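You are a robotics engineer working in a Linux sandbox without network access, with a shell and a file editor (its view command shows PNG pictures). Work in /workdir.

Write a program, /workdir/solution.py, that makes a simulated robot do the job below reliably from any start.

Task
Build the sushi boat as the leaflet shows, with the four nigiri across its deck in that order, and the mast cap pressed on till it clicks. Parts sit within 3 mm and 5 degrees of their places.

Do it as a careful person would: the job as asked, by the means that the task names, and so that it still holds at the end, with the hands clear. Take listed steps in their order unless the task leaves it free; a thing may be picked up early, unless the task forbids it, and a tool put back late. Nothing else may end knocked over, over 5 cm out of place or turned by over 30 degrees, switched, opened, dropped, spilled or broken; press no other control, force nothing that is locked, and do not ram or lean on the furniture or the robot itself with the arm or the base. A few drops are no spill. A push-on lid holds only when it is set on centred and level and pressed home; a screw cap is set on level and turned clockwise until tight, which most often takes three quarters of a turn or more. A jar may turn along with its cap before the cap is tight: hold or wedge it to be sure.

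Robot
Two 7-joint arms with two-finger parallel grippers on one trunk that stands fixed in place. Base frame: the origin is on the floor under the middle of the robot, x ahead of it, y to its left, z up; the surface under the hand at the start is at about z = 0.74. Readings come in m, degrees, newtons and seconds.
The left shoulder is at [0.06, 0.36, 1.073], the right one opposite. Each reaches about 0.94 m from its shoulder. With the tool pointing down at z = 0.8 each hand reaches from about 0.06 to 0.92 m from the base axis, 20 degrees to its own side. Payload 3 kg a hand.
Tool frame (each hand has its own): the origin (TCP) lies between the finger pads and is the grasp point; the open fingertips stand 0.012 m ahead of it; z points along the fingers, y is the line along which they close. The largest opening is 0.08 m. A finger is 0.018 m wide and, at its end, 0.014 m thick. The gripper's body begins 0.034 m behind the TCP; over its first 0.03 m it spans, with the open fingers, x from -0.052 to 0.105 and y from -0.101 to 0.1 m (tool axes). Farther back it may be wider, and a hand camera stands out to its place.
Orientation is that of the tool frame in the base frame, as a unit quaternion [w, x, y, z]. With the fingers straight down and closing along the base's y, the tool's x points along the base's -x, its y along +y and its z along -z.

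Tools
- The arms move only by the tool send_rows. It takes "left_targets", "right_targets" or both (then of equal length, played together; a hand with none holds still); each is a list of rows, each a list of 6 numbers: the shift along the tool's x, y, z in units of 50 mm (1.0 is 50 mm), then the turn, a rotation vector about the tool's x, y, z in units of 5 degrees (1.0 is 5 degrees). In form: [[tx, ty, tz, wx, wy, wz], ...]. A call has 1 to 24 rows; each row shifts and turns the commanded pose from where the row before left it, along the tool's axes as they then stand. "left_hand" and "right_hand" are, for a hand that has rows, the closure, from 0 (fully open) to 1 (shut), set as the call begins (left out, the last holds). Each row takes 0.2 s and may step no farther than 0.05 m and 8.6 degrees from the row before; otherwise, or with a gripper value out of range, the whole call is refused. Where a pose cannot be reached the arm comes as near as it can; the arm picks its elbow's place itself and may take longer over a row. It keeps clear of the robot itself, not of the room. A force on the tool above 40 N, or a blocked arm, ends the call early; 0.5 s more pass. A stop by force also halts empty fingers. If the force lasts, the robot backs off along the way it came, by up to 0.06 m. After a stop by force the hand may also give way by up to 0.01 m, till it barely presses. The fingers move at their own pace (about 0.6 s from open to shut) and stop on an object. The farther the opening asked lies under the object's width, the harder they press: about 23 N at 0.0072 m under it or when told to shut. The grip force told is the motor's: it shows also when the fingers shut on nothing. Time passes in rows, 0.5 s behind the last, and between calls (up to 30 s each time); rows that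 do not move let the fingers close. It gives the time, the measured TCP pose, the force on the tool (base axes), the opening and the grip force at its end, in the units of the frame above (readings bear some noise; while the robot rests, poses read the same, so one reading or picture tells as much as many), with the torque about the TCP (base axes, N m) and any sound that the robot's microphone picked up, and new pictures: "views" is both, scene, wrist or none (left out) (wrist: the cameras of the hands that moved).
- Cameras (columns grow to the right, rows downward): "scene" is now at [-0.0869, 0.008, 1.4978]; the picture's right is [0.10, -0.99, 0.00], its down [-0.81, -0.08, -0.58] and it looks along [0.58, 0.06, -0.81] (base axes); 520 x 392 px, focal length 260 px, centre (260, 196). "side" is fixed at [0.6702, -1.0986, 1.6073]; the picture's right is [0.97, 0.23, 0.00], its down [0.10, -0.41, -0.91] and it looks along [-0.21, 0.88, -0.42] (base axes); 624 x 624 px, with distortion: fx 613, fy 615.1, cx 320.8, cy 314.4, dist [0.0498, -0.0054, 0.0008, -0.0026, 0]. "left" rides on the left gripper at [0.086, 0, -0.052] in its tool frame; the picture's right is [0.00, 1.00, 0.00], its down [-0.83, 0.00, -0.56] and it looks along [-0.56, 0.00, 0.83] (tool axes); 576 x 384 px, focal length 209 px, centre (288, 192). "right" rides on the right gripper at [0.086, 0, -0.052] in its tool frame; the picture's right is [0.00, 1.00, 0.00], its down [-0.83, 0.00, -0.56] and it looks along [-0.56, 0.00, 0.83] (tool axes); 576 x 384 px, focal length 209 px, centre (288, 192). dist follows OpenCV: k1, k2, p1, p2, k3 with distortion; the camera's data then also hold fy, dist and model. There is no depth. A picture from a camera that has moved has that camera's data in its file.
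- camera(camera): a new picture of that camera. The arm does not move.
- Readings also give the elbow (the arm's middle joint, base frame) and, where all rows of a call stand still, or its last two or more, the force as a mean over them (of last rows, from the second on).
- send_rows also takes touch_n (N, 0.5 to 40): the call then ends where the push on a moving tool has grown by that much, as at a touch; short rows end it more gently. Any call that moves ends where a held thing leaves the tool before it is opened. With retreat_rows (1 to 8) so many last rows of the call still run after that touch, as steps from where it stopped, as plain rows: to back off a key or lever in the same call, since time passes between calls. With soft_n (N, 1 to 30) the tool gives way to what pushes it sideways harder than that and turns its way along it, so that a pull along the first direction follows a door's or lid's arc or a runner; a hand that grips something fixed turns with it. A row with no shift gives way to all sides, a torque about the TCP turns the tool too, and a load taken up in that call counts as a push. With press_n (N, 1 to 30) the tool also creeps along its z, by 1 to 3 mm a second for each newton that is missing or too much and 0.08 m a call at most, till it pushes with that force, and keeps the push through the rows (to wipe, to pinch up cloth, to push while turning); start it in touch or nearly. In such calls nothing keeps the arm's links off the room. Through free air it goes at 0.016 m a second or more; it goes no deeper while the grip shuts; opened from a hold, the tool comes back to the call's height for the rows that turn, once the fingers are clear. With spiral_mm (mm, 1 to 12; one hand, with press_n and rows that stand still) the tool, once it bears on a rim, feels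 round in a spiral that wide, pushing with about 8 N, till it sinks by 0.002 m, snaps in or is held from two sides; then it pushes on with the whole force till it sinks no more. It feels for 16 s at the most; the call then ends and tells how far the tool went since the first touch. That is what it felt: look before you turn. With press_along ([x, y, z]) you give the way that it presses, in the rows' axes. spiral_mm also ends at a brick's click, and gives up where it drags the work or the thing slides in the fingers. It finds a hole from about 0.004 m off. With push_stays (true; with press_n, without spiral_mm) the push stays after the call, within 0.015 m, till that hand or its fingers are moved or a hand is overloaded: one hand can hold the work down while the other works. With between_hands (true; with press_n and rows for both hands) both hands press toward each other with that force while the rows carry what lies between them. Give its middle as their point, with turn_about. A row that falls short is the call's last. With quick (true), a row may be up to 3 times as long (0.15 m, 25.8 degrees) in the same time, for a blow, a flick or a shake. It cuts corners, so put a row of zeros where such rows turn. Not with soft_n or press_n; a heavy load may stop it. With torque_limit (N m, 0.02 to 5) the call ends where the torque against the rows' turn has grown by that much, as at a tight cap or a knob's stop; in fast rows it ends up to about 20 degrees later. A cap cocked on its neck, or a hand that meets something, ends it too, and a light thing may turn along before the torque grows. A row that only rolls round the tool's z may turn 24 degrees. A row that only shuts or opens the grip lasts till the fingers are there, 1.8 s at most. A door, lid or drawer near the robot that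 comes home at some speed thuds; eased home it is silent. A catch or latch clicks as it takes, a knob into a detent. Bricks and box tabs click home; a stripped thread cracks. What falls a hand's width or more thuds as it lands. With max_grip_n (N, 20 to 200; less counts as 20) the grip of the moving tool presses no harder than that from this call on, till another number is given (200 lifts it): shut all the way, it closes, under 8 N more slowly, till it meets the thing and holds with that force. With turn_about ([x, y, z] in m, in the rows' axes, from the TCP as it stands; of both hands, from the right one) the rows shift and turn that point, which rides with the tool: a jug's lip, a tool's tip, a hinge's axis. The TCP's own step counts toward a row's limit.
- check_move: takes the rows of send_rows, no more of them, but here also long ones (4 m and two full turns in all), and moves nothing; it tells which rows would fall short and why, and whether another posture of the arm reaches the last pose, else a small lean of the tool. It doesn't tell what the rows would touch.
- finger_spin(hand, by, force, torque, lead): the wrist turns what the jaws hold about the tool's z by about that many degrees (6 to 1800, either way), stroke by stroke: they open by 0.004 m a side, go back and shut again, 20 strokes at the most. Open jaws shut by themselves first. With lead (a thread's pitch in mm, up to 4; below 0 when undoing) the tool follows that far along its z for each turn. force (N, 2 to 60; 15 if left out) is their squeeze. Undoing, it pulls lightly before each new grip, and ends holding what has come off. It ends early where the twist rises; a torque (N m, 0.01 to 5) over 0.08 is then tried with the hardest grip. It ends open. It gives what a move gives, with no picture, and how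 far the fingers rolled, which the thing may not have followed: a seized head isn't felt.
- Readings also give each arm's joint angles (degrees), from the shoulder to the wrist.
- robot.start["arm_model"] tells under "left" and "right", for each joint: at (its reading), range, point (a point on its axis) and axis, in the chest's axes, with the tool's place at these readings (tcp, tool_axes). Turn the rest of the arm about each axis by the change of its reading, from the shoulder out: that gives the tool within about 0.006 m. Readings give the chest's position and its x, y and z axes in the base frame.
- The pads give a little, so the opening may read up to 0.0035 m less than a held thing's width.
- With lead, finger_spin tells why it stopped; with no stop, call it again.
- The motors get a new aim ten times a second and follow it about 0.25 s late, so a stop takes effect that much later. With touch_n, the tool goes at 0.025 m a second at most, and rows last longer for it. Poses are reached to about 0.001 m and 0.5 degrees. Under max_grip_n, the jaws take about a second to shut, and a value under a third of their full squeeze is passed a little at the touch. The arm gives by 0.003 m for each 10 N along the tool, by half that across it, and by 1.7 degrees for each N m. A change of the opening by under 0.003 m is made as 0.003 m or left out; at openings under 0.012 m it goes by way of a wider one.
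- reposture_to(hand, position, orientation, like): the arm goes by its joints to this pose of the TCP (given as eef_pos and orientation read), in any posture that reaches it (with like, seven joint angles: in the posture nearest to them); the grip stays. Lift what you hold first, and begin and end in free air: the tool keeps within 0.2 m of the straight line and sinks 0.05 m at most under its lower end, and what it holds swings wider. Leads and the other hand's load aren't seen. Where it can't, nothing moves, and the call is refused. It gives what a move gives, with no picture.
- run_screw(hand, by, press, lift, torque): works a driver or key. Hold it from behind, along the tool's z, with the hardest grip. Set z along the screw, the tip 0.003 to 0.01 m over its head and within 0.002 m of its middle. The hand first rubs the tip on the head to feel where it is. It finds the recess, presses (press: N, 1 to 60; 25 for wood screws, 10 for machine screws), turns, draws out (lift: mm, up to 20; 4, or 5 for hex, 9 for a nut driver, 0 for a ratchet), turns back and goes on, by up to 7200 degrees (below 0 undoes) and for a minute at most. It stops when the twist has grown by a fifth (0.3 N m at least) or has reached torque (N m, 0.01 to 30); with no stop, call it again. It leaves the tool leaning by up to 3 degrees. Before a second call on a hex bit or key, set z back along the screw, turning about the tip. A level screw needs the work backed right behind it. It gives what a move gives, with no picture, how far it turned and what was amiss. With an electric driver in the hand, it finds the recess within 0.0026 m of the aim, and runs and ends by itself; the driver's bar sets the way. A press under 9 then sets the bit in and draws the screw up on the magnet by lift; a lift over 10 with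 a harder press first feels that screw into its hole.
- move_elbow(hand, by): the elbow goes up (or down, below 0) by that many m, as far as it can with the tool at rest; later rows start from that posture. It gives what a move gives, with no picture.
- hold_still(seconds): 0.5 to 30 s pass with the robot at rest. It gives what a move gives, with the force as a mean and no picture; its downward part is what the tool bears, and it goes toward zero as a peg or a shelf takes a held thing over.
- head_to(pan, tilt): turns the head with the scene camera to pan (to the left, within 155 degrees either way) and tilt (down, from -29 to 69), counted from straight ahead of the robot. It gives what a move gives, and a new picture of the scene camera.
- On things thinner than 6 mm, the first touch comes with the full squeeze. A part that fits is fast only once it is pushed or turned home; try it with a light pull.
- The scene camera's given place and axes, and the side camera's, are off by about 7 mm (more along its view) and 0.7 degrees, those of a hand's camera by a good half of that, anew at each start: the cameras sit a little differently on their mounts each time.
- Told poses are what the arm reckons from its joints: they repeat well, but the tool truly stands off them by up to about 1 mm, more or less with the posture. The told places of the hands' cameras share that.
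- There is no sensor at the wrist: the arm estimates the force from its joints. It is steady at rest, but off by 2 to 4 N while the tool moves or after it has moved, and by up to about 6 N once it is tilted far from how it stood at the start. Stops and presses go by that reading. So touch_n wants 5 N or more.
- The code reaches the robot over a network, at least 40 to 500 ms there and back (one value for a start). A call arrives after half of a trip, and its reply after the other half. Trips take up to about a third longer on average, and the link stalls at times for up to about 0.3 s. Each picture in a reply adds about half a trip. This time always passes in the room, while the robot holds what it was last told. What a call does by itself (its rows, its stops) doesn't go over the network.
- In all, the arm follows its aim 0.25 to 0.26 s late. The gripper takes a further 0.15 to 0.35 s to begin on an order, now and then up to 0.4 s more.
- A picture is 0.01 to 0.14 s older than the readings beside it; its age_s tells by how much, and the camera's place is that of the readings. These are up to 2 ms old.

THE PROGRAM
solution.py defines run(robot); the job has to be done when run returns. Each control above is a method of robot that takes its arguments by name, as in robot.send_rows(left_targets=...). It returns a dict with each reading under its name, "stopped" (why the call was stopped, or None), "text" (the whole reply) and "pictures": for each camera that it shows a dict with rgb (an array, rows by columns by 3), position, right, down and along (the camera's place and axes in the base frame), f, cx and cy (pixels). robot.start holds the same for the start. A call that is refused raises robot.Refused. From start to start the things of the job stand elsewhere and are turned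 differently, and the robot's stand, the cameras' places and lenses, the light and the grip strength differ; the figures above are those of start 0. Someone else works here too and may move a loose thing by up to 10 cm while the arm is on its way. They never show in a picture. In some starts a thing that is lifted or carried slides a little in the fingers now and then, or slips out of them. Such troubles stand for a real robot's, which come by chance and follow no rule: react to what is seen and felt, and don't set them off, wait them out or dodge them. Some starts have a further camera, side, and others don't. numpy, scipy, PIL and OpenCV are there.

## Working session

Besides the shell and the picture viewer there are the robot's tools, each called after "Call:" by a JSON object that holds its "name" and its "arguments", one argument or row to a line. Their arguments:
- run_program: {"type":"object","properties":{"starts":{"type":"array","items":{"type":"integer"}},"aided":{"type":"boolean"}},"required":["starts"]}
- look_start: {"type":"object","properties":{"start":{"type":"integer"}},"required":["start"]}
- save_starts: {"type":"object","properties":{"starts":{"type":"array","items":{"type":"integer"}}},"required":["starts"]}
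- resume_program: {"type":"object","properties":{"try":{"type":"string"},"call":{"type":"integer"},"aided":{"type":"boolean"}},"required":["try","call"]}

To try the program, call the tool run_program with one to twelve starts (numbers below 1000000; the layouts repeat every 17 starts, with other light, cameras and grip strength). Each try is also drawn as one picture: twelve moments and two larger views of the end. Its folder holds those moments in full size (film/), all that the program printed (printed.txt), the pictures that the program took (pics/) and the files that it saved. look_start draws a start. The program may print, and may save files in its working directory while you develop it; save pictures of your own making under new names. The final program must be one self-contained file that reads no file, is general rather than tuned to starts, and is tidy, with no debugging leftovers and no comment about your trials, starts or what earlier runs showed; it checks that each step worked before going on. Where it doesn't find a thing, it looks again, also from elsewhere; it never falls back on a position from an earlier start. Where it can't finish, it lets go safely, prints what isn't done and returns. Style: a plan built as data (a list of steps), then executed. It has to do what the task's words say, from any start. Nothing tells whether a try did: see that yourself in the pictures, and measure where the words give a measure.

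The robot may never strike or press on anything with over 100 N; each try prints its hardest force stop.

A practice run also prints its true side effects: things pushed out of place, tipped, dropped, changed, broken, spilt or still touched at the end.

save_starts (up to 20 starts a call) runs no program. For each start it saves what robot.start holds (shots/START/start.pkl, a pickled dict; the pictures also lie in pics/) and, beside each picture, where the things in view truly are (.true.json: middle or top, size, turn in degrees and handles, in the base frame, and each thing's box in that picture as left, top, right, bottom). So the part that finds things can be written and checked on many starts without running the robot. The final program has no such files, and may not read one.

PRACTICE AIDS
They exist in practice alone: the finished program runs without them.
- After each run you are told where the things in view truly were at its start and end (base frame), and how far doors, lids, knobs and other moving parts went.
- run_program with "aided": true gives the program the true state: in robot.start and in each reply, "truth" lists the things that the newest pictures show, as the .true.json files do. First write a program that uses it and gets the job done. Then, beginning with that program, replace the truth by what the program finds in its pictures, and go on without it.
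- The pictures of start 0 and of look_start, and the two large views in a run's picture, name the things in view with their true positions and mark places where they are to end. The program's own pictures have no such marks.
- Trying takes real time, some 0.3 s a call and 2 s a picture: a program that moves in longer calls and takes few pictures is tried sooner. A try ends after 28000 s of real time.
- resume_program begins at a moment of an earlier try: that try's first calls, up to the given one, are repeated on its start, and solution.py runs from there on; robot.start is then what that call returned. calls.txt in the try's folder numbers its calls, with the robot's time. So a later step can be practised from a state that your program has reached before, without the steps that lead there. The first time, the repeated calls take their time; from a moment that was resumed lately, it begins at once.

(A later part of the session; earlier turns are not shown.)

```bash
cd /workdir; python3 -c "
import json,glob
for s in range(17):
    T={}
    for f in sorted(glob.glob(f'shots/{s}/pics/*.true.json')):
        for t in json.load(open(f))['things']:
            T[(t['name'],tuple(t['centre']))]=t
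    print('start',s, [f.split('_')[-1] for f in glob.glob(f'shots/{s}/pics/*.png')])
    for t in T.values(): print('   %-20s'%t['name'],t['centre'],t['size'],t['yaw'],t['tilt'],t['foot_top_z'], {k:v for k,v in t.items() if k not in ('name','centre','size','yaw','tilt','foot_top_z','box')} or '')
"
```

```text
start 0 ['scene.png', 'left.png', 'right.png', 'side.png']
   boat hull            [0.5, 0.017, 0.782] [0.452, 0.152, 0.085] -89.0 0 [0.74, 0.825] 
   bamboo deck          [0.332, -0.029, 0.754] [0.209, 0.095, 0.028] 92.0 0 [0.74, 0.768] 
   boat cabin           [0.508, 0.307, 0.763] [0.044, 0.044, 0.046] -22.0 0 [0.74, 0.786] 
   cabin roof           [0.614, 0.463, 0.756] [0.054, 0.054, 0.033] -170.0 0 [0.74, 0.773] 
   boat railing         [0.362, -0.233, 0.752] [0.174, 0.012, 0.025] 115.0 0 [0.74, 0.765] 
   boat railing         [0.353, -0.342, 0.752] [0.174, 0.012, 0.025] -180.0 0 [0.74, 0.765] 
   boat mast            [0.475, -0.335, 0.834] [0.018, 0.018, 0.181] -90.0 0 [0.744, 0.925] 
   boat sail            [0.56, -0.297, 0.809] [0.092, 0.014, 0.086] -90.0 0 [0.766, 0.852] 
   tuna nigiri          [0.271, 0.404, 0.753] [0.027, 0.06, 0.026] -174.0 0 [0.74, 0.766] 
   omelette nigiri      [0.36, 0.448, 0.759] [0.027, 0.06, 0.026] -171.0 17 [0.737, 0.78] 
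   prawn nigiri         [0.584, 0.318, 0.753] [0.027, 0.06, 0.026] -128.0 0 [0.74, 0.766] 
   mackerel nigiri      [0.528, 0.384, 0.753] [0.027, 0.06, 0.026] -113.0 0 [0.74, 0.766] 
   mast cap             [0.613, -0.232, 0.749] [0.019, 0.019, 0.027] 76.0 85 [0.739, 0.76] 
   sushi slate          [0.354, 0.309, 0.746] [0.23, 0.09, 0.012] -90.0 0 [0.74, 0.752] 
   sushi boat leaflet   [0.786, 0.045, 0.873] [0.42, 0.193, 0.265] -100.0 0 [0.74, 1.005] 
start 1 ['scene.png', 'left.png', 'right.png', 'side.png']
   boat hull            [0.557, 0.006, 0.782] [0.452, 0.152, 0.085] -89.0 0 [0.74, 0.825] 
   bamboo deck          [0.379, -0.004, 0.754] [0.209, 0.095, 0.028] -87.0 0 [0.74, 0.768] 
   boat cabin           [0.543, 0.298, 0.763] [0.044, 0.044, 0.046] -140.0 0 [0.74, 0.786] 
   cabin roof           [0.445, 0.477, 0.756] [0.054, 0.054, 0.033] 3.0 0 [0.74, 0.773] 
   boat railing         [0.487, -0.403, 0.752] [0.174, 0.012, 0.025] -176.0 0 [0.74, 0.765] 
   boat railing         [0.395, -0.258, 0.752] [0.174, 0.012, 0.025] -84.0 0 [0.74, 0.765] 
   boat mast            [0.525, -0.335, 0.834] [0.018, 0.018, 0.181] -90.0 0 [0.744, 0.925] 
   boat sail            [0.61, -0.297, 0.809] [0.092, 0.014, 0.086] -90.0 0 [0.766, 0.852] 
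   tuna nigiri          [0.513, 0.484, 0.753] [0.027, 0.06, 0.026] -160.0 0 [0.74, 0.766] 
   omelette nigiri      [0.371, 0.304, 0.765] [0.027, 0.06, 0.026] 102.0 0 [0.752, 0.778] 
   prawn nigiri         [0.339, 0.441, 0.753] [0.027, 0.06, 0.026] -103.0 0 [0.74, 0.766] 
   mackerel nigiri      [0.648, 0.378, 0.753] [0.027, 0.06, 0.026] 49.0 0 [0.74, 0.766] 
   mast cap             [0.67, -0.373, 0.749] [0.019, 0.019, 0.027] -160.0 85 [0.739, 0.76] 
   sushi slate          [0.413, 0.283, 0.746] [0.23, 0.09, 0.012] -89.0 0 [0.74, 0.752] 
   sushi boat leaflet   [0.838, 0.042, 0.873] [0.42, 0.193, 0.265] -91.0 0 [0.74, 1.005] 
start 2 ['scene.png', 'left.png', 'right.png', 'side.png']
   boat hull            [0.605, 0.024, 0.782] [0.452, 0.152, 0.085] -90.0 0 [0.74, 0.825] 
   bamboo deck          [0.458, -0.065, 0.754] [0.209, 0.095, 0.028] -90.0 0 [0.74, 0.768] 
   boat cabin           [0.571, 0.301, 0.763] [0.044, 0.044, 0.046] 154.0 0 [0.74, 0.786] 
   cabin roof           [0.597, 0.471, 0.756] [0.054, 0.054, 0.033] 114.0 0 [0.74, 0.773] 
   boat railing         [0.376, -0.298, 0.752] [0.174, 0.012, 0.025] 92.0 0 [0.74, 0.765] 
   boat railing         [0.482, -0.296, 0.752] [0.174, 0.012, 0.025] 82.0 0 [0.74, 0.765] 
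   boat mast            [0.575, -0.335, 0.834] [0.018, 0.018, 0.181] -90.0 0 [0.744, 0.925] 
   boat sail            [0.66, -0.297, 0.809] [0.092, 0.014, 0.086] -90.0 0 [0.766, 0.852] 
   tuna nigiri          [0.641, 0.39, 0.753] [0.027, 0.06, 0.026] 1.0 0 [0.74, 0.766] 
   omelette nigiri      [0.393, 0.44, 0.753] [0.027, 0.06, 0.026] -70.0 0 [0.74, 0.766] 
   prawn nigiri         [0.393, 0.254, 0.753] [0.027, 0.06, 0.026] 176.0 0 [0.74, 0.766] 
   mackerel nigiri      [0.664, 0.3, 0.753] [0.027, 0.06, 0.026] -16.0 0 [0.74, 0.766] 
   mast cap             [0.765, -0.254, 0.749] [0.019, 0.019, 0.027] 61.0 85 [0.739, 0.76] 
   sushi slate          [0.46, 0.3, 0.746] [0.23, 0.09, 0.012] -90.0 0 [0.74, 0.752] 
   sushi boat leaflet   [0.897, 0.031, 0.873] [0.42, 0.193, 0.265] -95.0 0 [0.74, 1.005] 
start 3 ['scene.png', 'left.png', 'right.png', 'side.png']
   boat hull            [0.573, 0.102, 0.782] [0.452, 0.152, 0.085] -87.0 0 [0.74, 0.825] 
   bamboo deck          [0.415, 0.094, 0.754] [0.209, 0.095, 0.028] -93.0 0 [0.74, 0.768] 
   boat cabin           [0.535, 0.434, 0.763] [0.044, 0.044, 0.046] 68.0 0 [0.74, 0.786] 
   cabin roof           [0.566, 0.584, 0.756] [0.054, 0.054, 0.033] 101.0 0 [0.74, 0.773] 
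   boat railing         [0.334, -0.179, 0.752] [0.174, 0.012, 0.025] -95.0 0 [0.74, 0.765] 
   boat railing         [0.443, -0.124, 0.752] [0.174, 0.012, 0.025] -102.0 0 [0.74, 0.765] 
   boat mast            [0.525, -0.235, 0.834] [0.018, 0.018, 0.181] -90.0 0 [0.744, 0.925] 
   boat sail            [0.61, -0.197, 0.809] [0.092, 0.014, 0.086] -90.0 0 [0.766, 0.852] 
   tuna nigiri          [0.416, 0.559, 0.753] [0.027, 0.06, 0.026] -83.0 0 [0.74, 0.766] 
   omelette nigiri      [0.639, 0.437, 0.753] [0.027, 0.06, 0.026] -18.0 0 [0.74, 0.766] 
   prawn nigiri         [0.376, 0.362, 0.765] [0.027, 0.06, 0.026] -20.0 0 [0.752, 0.778] 
   mackerel nigiri      [0.64, 0.512, 0.753] [0.027, 0.06, 0.026] 120.0 0 [0.74, 0.766] 
   mast cap             [0.705, -0.161, 0.749] [0.019, 0.019, 0.027] 54.0 85 [0.739, 0.76] 
   sushi slate          [0.388, 0.406, 0.746] [0.23, 0.09, 0.012] -94.0 0 [0.74, 0.752] 
start 4 ['scene.png', 'left.png', 'right.png', 'side.png']
   boat hull            [0.636, 0.089, 0.782] [0.452, 0.152, 0.085] -93.0 0 [0.74, 0.825] 
   bamboo deck          [0.434, 0.07, 0.754] [0.209, 0.095, 0.028] -83.0 0 [0.74, 0.768] 
   boat cabin           [0.557, 0.577, 0.763] [0.044, 0.044, 0.046] -139.0 0 [0.74, 0.786] 
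   cabin roof           [0.601, 0.37, 0.756] [0.054, 0.054, 0.033] -103.0 0 [0.74, 0.773] 
   boat railing         [0.5, -0.167, 0.752] [0.174, 0.012, 0.025] 100.0 0 [0.74, 0.765] 
   boat railing         [0.44, -0.234, 0.752] [0.174, 0.012, 0.025] 96.0 0 [0.74, 0.765] 
   boat mast            [0.575, -0.285, 0.834] [0.018, 0.018, 0.181] -90.0 0 [0.744, 0.925] 
   boat sail            [0.66, -0.247, 0.809] [0.092, 0.014, 0.086] -90.0 0 [0.766, 0.852] 
   tuna nigiri          [0.677, 0.496, 0.753] [0.027, 0.06, 0.026] -172.0 0 [0.74, 0.766] 
   omelette nigiri      [0.706, 0.379, 0.753] [0.027, 0.06, 0.026] 63.0 0 [0.74, 0.766] 
   prawn nigiri         [0.465, 0.206, 0.753] [0.027, 0.06, 0.026] -100.0 90 [0.74, 0.767] 
   mackerel nigiri      [0.458, 0.335, 0.765] [0.027, 0.06, 0.026] -6.0 0 [0.752, 0.778] 
   mast cap             [0.459, -0.407, 0.749] [0.019, 0.019, 0.027] -180.0 85 [0.739, 0.76] 
   sushi slate          [0.462, 0.351, 0.746] [0.23, 0.09, 0.012] -85.0 0 [0.74, 0.752] 
start 5 ['scene.png', 'left.png', 'right.png', 'side.png']
   boat hull            [0.624, -0.015, 0.782] [0.452, 0.152, 0.085] -84.0 0 [0.74, 0.825] 
   bamboo deck          [0.442, -0.02, 0.754] [0.209, 0.095, 0.028] -90.0 0 [0.74, 0.768] 
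   boat cabin           [0.476, 0.426, 0.763] [0.044, 0.044, 0.046] -113.0 0 [0.74, 0.786] 
   cabin roof           [0.627, 0.317, 0.756] [0.054, 0.054, 0.033] 95.0 0 [0.74, 0.773] 
   boat railing         [0.413, -0.302, 0.752] [0.174, 0.012, 0.025] -54.0 0 [0.74, 0.765] 
   boat railing         [0.371, -0.083, 0.752] [0.174, 0.012, 0.025] 87.0 0 [0.74, 0.765] 
   boat mast            [0.575, -0.385, 0.834] [0.018, 0.018, 0.181] -90.0 0 [0.744, 0.925] 
   boat sail            [0.66, -0.347, 0.809] [0.092, 0.014, 0.086] -90.0 0 [0.766, 0.852] 
   tuna nigiri          [0.58, 0.253, 0.753] [0.027, 0.06, 0.026] -91.0 0 [0.74, 0.766] 
   omelette nigiri      [0.457, 0.269, 0.765] [0.027, 0.06, 0.026] -176.0 0 [0.752, 0.778] 
   prawn nigiri         [0.362, 0.227, 0.753] [0.027, 0.06, 0.026] -10.0 90 [0.74, 0.767] 
   mackerel nigiri      [0.667, 0.401, 0.753] [0.027, 0.06, 0.026] 179.0 0 [0.74, 0.766] 
   mast cap             [0.505, -0.399, 0.749] [0.019, 0.019, 0.027] 41.0 85 [0.739, 0.76] 
   sushi slate          [0.434, 0.227, 0.746] [0.23, 0.09, 0.012] -93.0 0 [0.74, 0.752] 
   sushi boat leaflet   [0.874, -0.032, 0.873] [0.42, 0.193, 0.265] -94.0 0 [0.74, 1.005] 
start 6 ['scene.png', 'left.png', 'right.png', 'side.png']
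   boat hull            [0.607, -0.034, 0.782] [0.452, 0.152, 0.085] -93.0 0 [0.74, 0.825] 
   bamboo deck          [0.446, -0.011, 0.754] [0.209, 0.095, 0.028] -86.0 0 [0.74, 0.768] 
   boat cabin           [0.687, 0.36, 0.763] [0.044, 0.044, 0.046] 136.0 0 [0.74, 0.786] 
   cabin roof           [0.604, 0.269, 0.756] [0.054, 0.054, 0.033] -74.0 0 [0.74, 0.773] 
   boat railing         [0.407, -0.296, 0.752] [0.174, 0.012, 0.025] -105.0 0 [0.74, 0.765] 
   boat railing         [0.477, -0.305, 0.752] [0.174, 0.012, 0.025] -78.0 0 [0.74, 0.765] 
   boat mast            [0.575, -0.385, 0.834] [0.018, 0.018, 0.181] -90.0 0 [0.744, 0.925] 
   boat sail            [0.66, -0.347, 0.809] [0.092, 0.014, 0.086] -90.0 0 [0.766, 0.852] 
   tuna nigiri          [0.395, 0.165, 0.76] [0.027, 0.06, 0.026] 102.0 21 [0.737, 0.783] 
   omelette nigiri      [0.434, 0.371, 0.763] [0.027, 0.06, 0.026] 161.0 28 [0.736, 0.789] 
   prawn nigiri         [0.381, 0.273, 0.753] [0.027, 0.06, 0.026] 6.0 0 [0.74, 0.766] 
   mackerel nigiri      [0.614, 0.44, 0.753] [0.027, 0.06, 0.026] 94.0 0 [0.74, 0.766] 
   mast cap             [0.729, -0.105, 0.749] [0.019, 0.019, 0.027] -156.0 85 [0.739, 0.76] 
   sushi slate          [0.445, 0.248, 0.746] [0.23, 0.09, 0.012] -82.0 0 [0.74, 0.752] 
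   sushi boat leaflet   [0.879, 0.058, 0.873] [0.42, 0.193, 0.265] -90.0 0 [0.74, 1.005] 
start 7 ['scene.png', 'left.png', 'right.png', 'side.png']
   boat hull            [0.592, 0.037, 0.782] [0.452, 0.152, 0.085] -95.0 0 [0.74, 0.825] 
   bamboo deck          [0.394, 0.028, 0.754] [0.209, 0.095, 0.028] -89.0 0 [0.74, 0.768] 
   boat cabin           [0.712, 0.322, 0.763] [0.044, 0.044, 0.046] 161.0 0 [0.74, 0.786] 
   cabin roof           [0.554, 0.405, 0.756] [0.054, 0.054, 0.033] -81.0 0 [0.74, 0.773] 
   boat railing         [0.388, -0.2, 0.752] [0.174, 0.012, 0.025] 94.0 0 [0.74, 0.765] 
   boat railing         [0.528, -0.424, 0.752] [0.174, 0.012, 0.025] -133.0 0 [0.74, 0.765] 
   boat mast            [0.525, -0.335, 0.834] [0.018, 0.018, 0.181] -90.0 0 [0.744, 0.925] 
   boat sail            [0.61, -0.297, 0.809] [0.092, 0.014, 0.086] -90.0 0 [0.766, 0.852] 
   tuna nigiri          [0.579, 0.495, 0.753] [0.027, 0.06, 0.026] -65.0 0 [0.74, 0.766] 
   omelette nigiri      [0.395, 0.384, 0.765] [0.027, 0.06, 0.026] -79.0 0 [0.752, 0.778] 
   prawn nigiri         [0.401, 0.464, 0.753] [0.027, 0.06, 0.026] 57.0 0 [0.74, 0.766] 
   mackerel nigiri      [0.356, 0.234, 0.753] [0.027, 0.06, 0.026] -150.0 0 [0.74, 0.766] 
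   mast cap             [0.57, -0.225, 0.749] [0.019, 0.019, 0.027] 80.0 85 [0.738, 0.76] 
   sushi slate          [0.412, 0.299, 0.746] [0.23, 0.09, 0.012] -79.0 0 [0.74, 0.752] 
   sushi boat leaflet   [0.848, 0.056, 0.873] [0.42, 0.193, 0.265] -92.0 0 [0.74, 1.005] 
start 8 ['scene.png', 'left.png', 'right.png', 'side.png']
   boat hull            [0.625, 0.108, 0.782] [0.452, 0.152, 0.085] 87.0 0 [0.74, 0.825] 
   bamboo deck          [0.453, 0.06, 0.754] [0.209, 0.095, 0.028] -93.0 0 [0.74, 0.768] 
   boat cabin           [0.714, 0.416, 0.763] [0.044, 0.044, 0.046] 43.0 0 [0.74, 0.786] 
   cabin roof           [0.583, 0.539, 0.756] [0.054, 0.054, 0.033] -123.0 0 [0.74, 0.773] 
   boat railing         [0.376, 0.067, 0.752] [0.174, 0.012, 0.025] 91.0 0 [0.74, 0.765] 
   boat railing         [0.535, -0.331, 0.752] [0.174, 0.012, 0.025] -177.0 0 [0.74, 0.765] 
   boat mast            [0.575, -0.235, 0.834] [0.018, 0.018, 0.181] -90.0 0 [0.744, 0.925] 
   boat sail            [0.66, -0.197, 0.809] [0.092, 0.014, 0.086] -90.0 0 [0.766, 0.852] 
   tuna nigiri          [0.55, 0.453, 0.753] [0.027, 0.06, 0.026] 22.0 0 [0.74, 0.766] 
   omelette nigiri      [0.48, 0.55, 0.765] [0.027, 0.06, 0.026] 66.0 0 [0.752, 0.778] 
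   prawn nigiri         [0.359, 0.364, 0.754] [0.027, 0.06, 0.026] 132.0 4 [0.738, 0.769] 
   mackerel nigiri      [0.392, 0.486, 0.76] [0.027, 0.06, 0.026] -124.0 20 [0.737, 0.784] 
   mast cap             [0.447, -0.143, 0.749] [0.019, 0.019, 0.027] 44.0 85 [0.739, 0.76] 
   sushi slate          [0.446, 0.441, 0.746] [0.23, 0.09, 0.012] -100.0 0 [0.74, 0.752] 
start 9 ['scene.png', 'left.png', 'right.png', 'side.png']
   boat hull            [0.508, -0.026, 0.782] [0.452, 0.152, 0.085] -92.0 0 [0.74, 0.825] 
   bamboo deck          [0.338, -0.013, 0.754] [0.209, 0.095, 0.028] -103.0 0 [0.74, 0.768] 
   boat cabin           [0.649, 0.39, 0.763] [0.044, 0.044, 0.046] -65.0 0 [0.74, 0.786] 
   cabin roof           [0.315, 0.415, 0.756] [0.054, 0.054, 0.033] -178.0 0 [0.74, 0.773] 
   boat railing         [0.303, -0.366, 0.752] [0.174, 0.012, 0.025] -76.0 0 [0.74, 0.765] 
   boat railing         [0.389, -0.274, 0.752] [0.174, 0.012, 0.025] -98.0 0 [0.74, 0.765] 
   boat mast            [0.475, -0.385, 0.834] [0.018, 0.018, 0.181] -90.0 0 [0.744, 0.925] 
   boat sail            [0.56, -0.347, 0.809] [0.092, 0.014, 0.086] -90.0 0 [0.766, 0.852] 
   tuna nigiri          [0.431, 0.405, 0.753] [0.027, 0.06, 0.026] 87.0 0 [0.74, 0.766] 
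   omelette nigiri      [0.352, 0.198, 0.765] [0.027, 0.06, 0.026] 112.0 0 [0.752, 0.778] 
   prawn nigiri         [0.283, 0.255, 0.753] [0.027, 0.06, 0.026] -168.0 0 [0.74, 0.766] 
   mackerel nigiri      [0.598, 0.26, 0.753] [0.027, 0.06, 0.026] 14.0 0 [0.74, 0.766] 
   mast cap             [0.636, 0.034, 0.749] [0.019, 0.019, 0.027] -151.0 85 [0.739, 0.76] 
   sushi slate          [0.36, 0.25, 0.746] [0.23, 0.09, 0.012] -90.0 0 [0.74, 0.752] 
   sushi boat leaflet   [0.79, 0.03, 0.873] [0.42, 0.193, 0.265] -89.0 0 [0.74, 1.005] 
start 10 ['scene.png', 'left.png', 'right.png', 'side.png']
   boat hull            [0.555, 0.074, 0.782] [0.452, 0.152, 0.085] -90.0 0 [0.74, 0.825] 
   bamboo deck          [0.397, 0.109, 0.754] [0.209, 0.095, 0.028] 92.0 0 [0.74, 0.768] 
   boat cabin           [0.56, 0.353, 0.763] [0.044, 0.044, 0.046] 10.0 0 [0.74, 0.786] 
   cabin roof           [0.533, 0.514, 0.756] [0.054, 0.054, 0.033] 99.0 0 [0.74, 0.773] 
   boat railing         [0.361, -0.234, 0.752] [0.174, 0.012, 0.025] -58.0 0 [0.74, 0.765] 
   boat railing         [0.677, -0.033, 0.752] [0.174, 0.012, 0.025] -97.0 0 [0.74, 0.765] 
   boat mast            [0.525, -0.285, 0.834] [0.018, 0.018, 0.181] -90.0 0 [0.744, 0.925] 
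   boat sail            [0.61, -0.247, 0.809] [0.092, 0.014, 0.086] -90.0 0 [0.766, 0.852] 
   tuna nigiri          [0.463, 0.365, 0.761] [0.027, 0.06, 0.026] 62.0 21 [0.737, 0.785] 
   omelette nigiri      [0.633, 0.467, 0.753] [0.027, 0.06, 0.026] -32.0 0 [0.74, 0.766] 
   prawn nigiri         [0.379, 0.356, 0.765] [0.027, 0.06, 0.026] 121.0 0 [0.752, 0.778] 
   mackerel nigiri      [0.348, 0.466, 0.753] [0.027, 0.06, 0.026] 13.0 0 [0.74, 0.766] 
   mast cap             [0.35, -0.039, 0.749] [0.019, 0.019, 0.027] 179.0 85 [0.739, 0.76] 
   sushi slate          [0.402, 0.355, 0.746] [0.23, 0.09, 0.012] -97.0 0 [0.74, 0.752] 
start 11 ['scene.png', 'left.png', 'right.png', 'side.png']
   boat hull            [0.545, -0.039, 0.782] [0.452, 0.152, 0.085] -94.0 0 [0.74, 0.825] 
   bamboo deck          [0.323, -0.015, 0.754] [0.209, 0.095, 0.028] -85.0 0 [0.74, 0.768] 
   boat cabin           [0.473, 0.296, 0.763] [0.044, 0.044, 0.046] -7.0 0 [0.74, 0.786] 
   cabin roof           [0.636, 0.282, 0.756] [0.054, 0.054, 0.033] 54.0 0 [0.74, 0.773] 
   boat railing         [0.399, -0.284, 0.752] [0.174, 0.012, 0.025] -86.0 0 [0.74, 0.765] 
   boat railing         [0.341, -0.256, 0.752] [0.174, 0.012, 0.025] 80.0 0 [0.74, 0.765] 
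   boat mast            [0.475, -0.385, 0.834] [0.018, 0.018, 0.181] -90.0 0 [0.744, 0.925] 
   boat sail            [0.56, -0.347, 0.809] [0.092, 0.014, 0.086] -90.0 0 [0.766, 0.852] 
   tuna nigiri          [0.339, 0.43, 0.753] [0.027, 0.06, 0.026] 43.0 0 [0.74, 0.766] 
   omelette nigiri      [0.498, 0.423, 0.753] [0.027, 0.06, 0.026] 166.0 0 [0.74, 0.766] 
   prawn nigiri         [0.374, 0.143, 0.765] [0.027, 0.06, 0.026] 172.0 0 [0.752, 0.778] 
   mackerel nigiri      [0.329, 0.178, 0.765] [0.027, 0.06, 0.026] -168.0 0 [0.752, 0.778] 
   mast cap             [0.462, -0.44, 0.749] [0.019, 0.019, 0.027] -44.0 85 [0.739, 0.76] 
   sushi boat leaflet   [0.789, -0.007, 0.873] [0.42, 0.193, 0.265] -84.0 0 [0.74, 1.005] 
   sushi slate          [0.365, 0.26, 0.746] [0.23, 0.09, 0.012] -99.0 0 [0.74, 0.752] 
start 12 ['scene.png', 'left.png', 'right.png', 'side.png']
   boat hull            [0.505, 0.024, 0.782] [0.452, 0.152, 0.085] -90.0 0 [0.74, 0.825] 
   bamboo deck          [0.343, 0.052, 0.754] [0.209, 0.095, 0.028] -97.0 0 [0.74, 0.768] 
   boat cabin           [0.635, 0.281, 0.763] [0.044, 0.044, 0.046] -43.0 0 [0.74, 0.786] 
   cabin roof           [0.61, 0.47, 0.756] [0.054, 0.054, 0.033] -8.0 0 [0.74, 0.773] 
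   boat railing         [0.326, -0.152, 0.752] [0.174, 0.012, 0.025] -56.0 0 [0.74, 0.765] 
   boat railing         [0.368, -0.353, 0.752] [0.174, 0.012, 0.025] 50.0 0 [0.74, 0.765] 
   boat mast            [0.475, -0.335, 0.834] [0.018, 0.018, 0.181] -90.0 0 [0.744, 0.925] 
   boat sail            [0.56, -0.297, 0.809] [0.092, 0.014, 0.086] -90.0 0 [0.766, 0.852] 
   tuna nigiri          [0.385, 0.34, 0.765] [0.027, 0.06, 0.026] 83.0 0 [0.752, 0.778] 
   omelette nigiri      [0.3, 0.361, 0.76] [0.027, 0.06, 0.026] -127.0 20 [0.737, 0.784] 
   prawn nigiri         [0.29, 0.262, 0.753] [0.027, 0.06, 0.026] -3.0 0 [0.74, 0.766] 
   mackerel nigiri      [0.464, 0.366, 0.753] [0.027, 0.06, 0.026] -50.0 0 [0.74, 0.766] 
   mast cap             [0.635, -0.03, 0.749] [0.019, 0.019, 0.027] -165.0 85 [0.739, 0.76] 
   sushi boat leaflet   [0.775, -0.046, 0.873] [0.42, 0.193, 0.265] -92.0 0 [0.74, 1.005] 
   sushi slate          [0.36, 0.3, 0.746] [0.23, 0.09, 0.012] -90.0 0 [0.74, 0.752] 
start 13 ['scene.png', 'left.png', 'right.png', 'side.png']
   boat hull            [0.531, 0.057, 0.782] [0.452, 0.152, 0.085] -94.0 0 [0.74, 0.825] 
   bamboo deck          [0.351, 0.06, 0.754] [0.209, 0.095, 0.028] -79.0 0 [0.74, 0.768] 
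   boat cabin           [0.449, 0.476, 0.763] [0.044, 0.044, 0.046] 77.0 0 [0.74, 0.786] 
   cabin roof           [0.658, 0.438, 0.756] [0.054, 0.054, 0.033] -173.0 0 [0.74, 0.773] 
   boat railing         [0.635, -0.357, 0.752] [0.174, 0.012, 0.025] 28.0 0 [0.74, 0.765] 
   boat railing         [0.388, -0.263, 0.752] [0.174, 0.012, 0.025] 110.0 0 [0.74, 0.765] 
   boat mast            [0.475, -0.285, 0.834] [0.018, 0.018, 0.181] -90.0 0 [0.744, 0.925] 
   boat sail            [0.56, -0.247, 0.809] [0.092, 0.014, 0.086] -90.0 0 [0.766, 0.852] 
   tuna nigiri          [0.431, 0.332, 0.753] [0.027, 0.06, 0.026] -43.0 90 [0.74, 0.767] 
   omelette nigiri      [0.283, 0.282, 0.753] [0.027, 0.06, 0.026] -178.0 90 [0.74, 0.767] 
   prawn nigiri         [0.607, 0.346, 0.753] [0.027, 0.06, 0.026] -40.0 0 [0.74, 0.766] 
   mackerel nigiri      [0.354, 0.501, 0.753] [0.027, 0.06, 0.026] 17.0 0 [0.74, 0.766] 
   mast cap             [0.341, -0.109, 0.749] [0.019, 0.019, 0.027] 92.0 85 [0.739, 0.76] 
   sushi boat leaflet   [0.788, 0.026, 0.873] [0.42, 0.193, 0.265] -95.0 0 [0.74, 1.005] 
   sushi slate          [0.351, 0.321, 0.746] [0.23, 0.09, 0.012] -92.0 0 [0.74, 0.752] 
start 14 ['scene.png', 'left.png', 'right.png', 'side.png']
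   boat hull            [0.667, 0.007, 0.782] [0.452, 0.152, 0.085] -89.0 0 [0.74, 0.825] 
   bamboo deck          [0.468, 0.025, 0.754] [0.209, 0.095, 0.028] 98.0 0 [0.74, 0.768] 
   boat cabin           [0.742, 0.344, 0.763] [0.044, 0.044, 0.046] -46.0 0 [0.74, 0.786] 
   cabin roof           [0.652, 0.448, 0.756] [0.054, 0.054, 0.033] -102.0 0 [0.74, 0.773] 
   boat railing         [0.409, -0.261, 0.752] [0.174, 0.012, 0.025] -114.0 0 [0.74, 0.765] 
   boat railing         [0.502, -0.382, 0.752] [0.174, 0.012, 0.025] 80.0 0 [0.74, 0.765] 
   boat mast            [0.575, -0.335, 0.834] [0.018, 0.018, 0.181] -90.0 0 [0.744, 0.925] 
   boat sail            [0.66, -0.297, 0.809] [0.092, 0.014, 0.086] -90.0 0 [0.766, 0.852] 
   tuna nigiri          [0.386, 0.439, 0.753] [0.027, 0.06, 0.026] -159.0 0 [0.74, 0.766] 
   omelette nigiri      [0.381, 0.333, 0.753] [0.027, 0.06, 0.026] -150.0 0 [0.74, 0.766] 
   prawn nigiri         [0.538, 0.299, 0.753] [0.027, 0.06, 0.026] 23.0 0 [0.74, 0.766] 
   mackerel nigiri      [0.462, 0.434, 0.76] [0.027, 0.06, 0.026] -165.0 20 [0.737, 0.782] 
   mast cap             [0.494, -0.25, 0.749] [0.019, 0.019, 0.027] -146.0 85 [0.739, 0.76] 
   sushi slate          [0.46, 0.3, 0.746] [0.23, 0.09, 0.012] -90.0 0 [0.74, 0.752] 
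   sushi boat leaflet   [0.893, -0.033, 0.873] [0.42, 0.193, 0.265] -82.0 0 [0.74, 1.005] 
start 15 ['scene.png', 'left.png', 'right.png', 'side.png']
   boat hull            [0.618, -0.05, 0.782] [0.452, 0.152, 0.085] -86.0 0 [0.74, 0.825] 
   bamboo deck          [0.443, 0.008, 0.754] [0.209, 0.095, 0.028] -78.0 0 [0.74, 0.768] 
   boat cabin           [0.582, 0.47, 0.763] [0.044, 0.044, 0.046] 164.0 0 [0.74, 0.786] 
   cabin roof           [0.68, 0.405, 0.756] [0.054, 0.054, 0.033] 6.0 0 [0.74, 0.773] 
   boat railing         [0.401, -0.282, 0.752] [0.174, 0.012, 0.025] -76.0 0 [0.74, 0.765] 
   boat railing         [0.476, -0.291, 0.752] [0.174, 0.012, 0.025] -101.0 0 [0.74, 0.765] 
   boat mast            [0.575, -0.385, 0.834] [0.018, 0.018, 0.181] -90.0 0 [0.744, 0.925] 
   boat sail            [0.66, -0.347, 0.809] [0.092, 0.014, 0.086] -90.0 0 [0.766, 0.852] 
   tuna nigiri          [0.557, 0.231, 0.753] [0.027, 0.06, 0.026] -87.0 0 [0.74, 0.766] 
   omelette nigiri      [0.428, 0.392, 0.753] [0.027, 0.06, 0.026] 126.0 0 [0.74, 0.766] 
   prawn nigiri         [0.379, 0.298, 0.753] [0.027, 0.06, 0.026] -143.0 0 [0.74, 0.766] 
   mackerel nigiri      [0.422, 0.167, 0.765] [0.027, 0.06, 0.026] 70.0 0 [0.752, 0.778] 
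   mast cap             [0.667, -0.458, 0.749] [0.019, 0.019, 0.027] -3.0 85 [0.739, 0.76] 
   sushi boat leaflet   [0.861, -0.1, 0.873] [0.42, 0.193, 0.265] -81.0 0 [0.74, 1.005] 
   sushi slate          [0.46, 0.25, 0.746] [0.23, 0.09, 0.012] -90.0 0 [0.74, 0.752] 
start 16 ['scene.png', 'left.png', 'right.png', 'side.png']
   boat hull            [0.66, 0.058, 0.782] [0.452, 0.152, 0.085] -91.0 0 [0.74, 0.825] 
   bamboo deck          [0.507, 0.054, 0.754] [0.209, 0.095, 0.028] -93.0 0 [0.74, 0.768] 
   boat cabin           [0.645, 0.353, 0.763] [0.044, 0.044, 0.046] -103.0 0 [0.74, 0.786] 
   cabin roof           [0.656, 0.501, 0.756] [0.054, 0.054, 0.033] 88.0 0 [0.74, 0.773] 
   boat railing         [0.78, -0.374, 0.752] [0.174, 0.012, 0.025] -145.0 0 [0.74, 0.765] 
   boat railing         [0.455, -0.21, 0.752] [0.174, 0.012, 0.025] 108.0 0 [0.74, 0.765] 
   boat mast            [0.625, -0.285, 0.834] [0.018, 0.018, 0.181] -90.0 0 [0.744, 0.925] 
   boat sail            [0.71, -0.247, 0.809] [0.092, 0.014, 0.086] -90.0 0 [0.766, 0.852] 
   tuna nigiri          [0.523, 0.423, 0.765] [0.027, 0.06, 0.026] 35.0 0 [0.752, 0.778] 
   omelette nigiri      [0.781, 0.236, 0.753] [0.027, 0.06, 0.026] 4.0 0 [0.74, 0.766] 
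   prawn nigiri         [0.433, 0.315, 0.753] [0.027, 0.06, 0.026] -14.0 0 [0.74, 0.766] 
   mackerel nigiri      [0.732, 0.394, 0.753] [0.027, 0.06, 0.026] 81.0 0 [0.74, 0.766] 
   mast cap             [0.55, -0.321, 0.749] [0.019, 0.019, 0.027] -48.0 85 [0.739, 0.76] 
   sushi slate          [0.516, 0.405, 0.746] [0.23, 0.09, 0.012] -91.0 0 [0.74, 0.752] 
```

View /workdir/shots/0/pics/000_right.png

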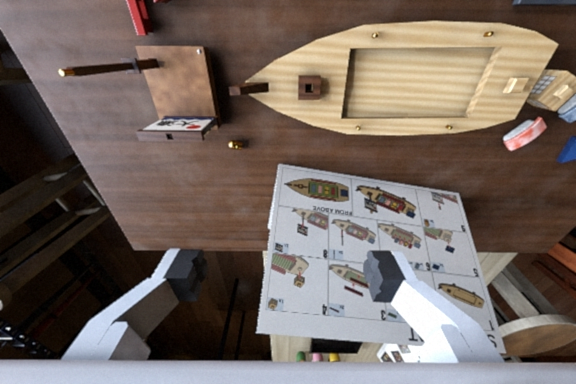

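```bash
cd /workdir; mkdir -p v; python3 -c "
import cv2,numpy as np
for name,ss in (('a',range(0,6)),('b',range(6,12)),('c',range(12,17))):
    ims=[cv2.imread(f'shots/{s}/pics/000_scene.png') for s in ss]
    print([i.shape for i in ims])
    ims=[cv2.resize(i,(650,490),interpolation=cv2.INTER_CUBIC) for i in ims]
    while len(ims)<6: ims.append(ims[0]*0)
    cv2.imwrite(f'v/scene_{name}.png',np.vstack([np.hstack(ims[:3]),np.hstack(ims[3:])]))
import pickle
for s in range(17):
    st=pickle.load(open(f'shots/{s}/start.pkl','rb'))
    print(s,st['left_eef_pos'],st['right_eef_pos'],st['chest position'],st['head pan, tilt'],[(c,p['rgb'].shape[:2],p['f']) for c,p in st['pictures'].items()], st['pictures']['scene']['position'])
"
```

```text
[(392, 520, 3), (392, 520, 3), (392, 520, 3), (392, 520, 3), (392, 520, 3), (392, 520, 3)]
[(392, 520, 3), (392, 520, 3), (392, 520, 3), (392, 520, 3), (392, 520, 3), (392, 520, 3)]
[(392, 520, 3), (392, 520, 3), (392, 520, 3), (392, 520, 3), (392, 520, 3)]
0 [0.5305, 0.3266, 1.0034] [0.5417, -0.1282, 1.0876] [0.0001, -0.0002, 1.0731] [5.9, 54.3] [('scene', (392, 520), 259.6), ('right', (384, 576), 208.9), ('left', (384, 576), 208.9), ('side', (624, 624), 613.0)] [-0.0869  0.008   1.4978]
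1 [0.5039, 0.203, 1.0229] [0.6183, -0.1886, 1.0781] [0.0, -0.0, 1.0729] [0.8, 52.5] [('scene', (392, 520), 196.8), ('right', (384, 576), 208.9), ('left', (384, 576), 208.9), ('side', (624, 624), 581.7)] [-8.4500e-02  1.1000e-03  1.5003e+00]Traceback (most recent call last):
  File "<string>", line 12, in <module>
    print(s,st['left_eef_pos'],st['right_eef_pos'],st['chest position'],st['head pan, tilt'],[(c,p['rgb'].shape[:2],p['f']) for c,p in st['pictures'].items()], st['pictures']['scene']['position'])
                                                                        ~~^^^^^^^^^^^^^^^^^^
KeyError: 'head pan, tilt'
```

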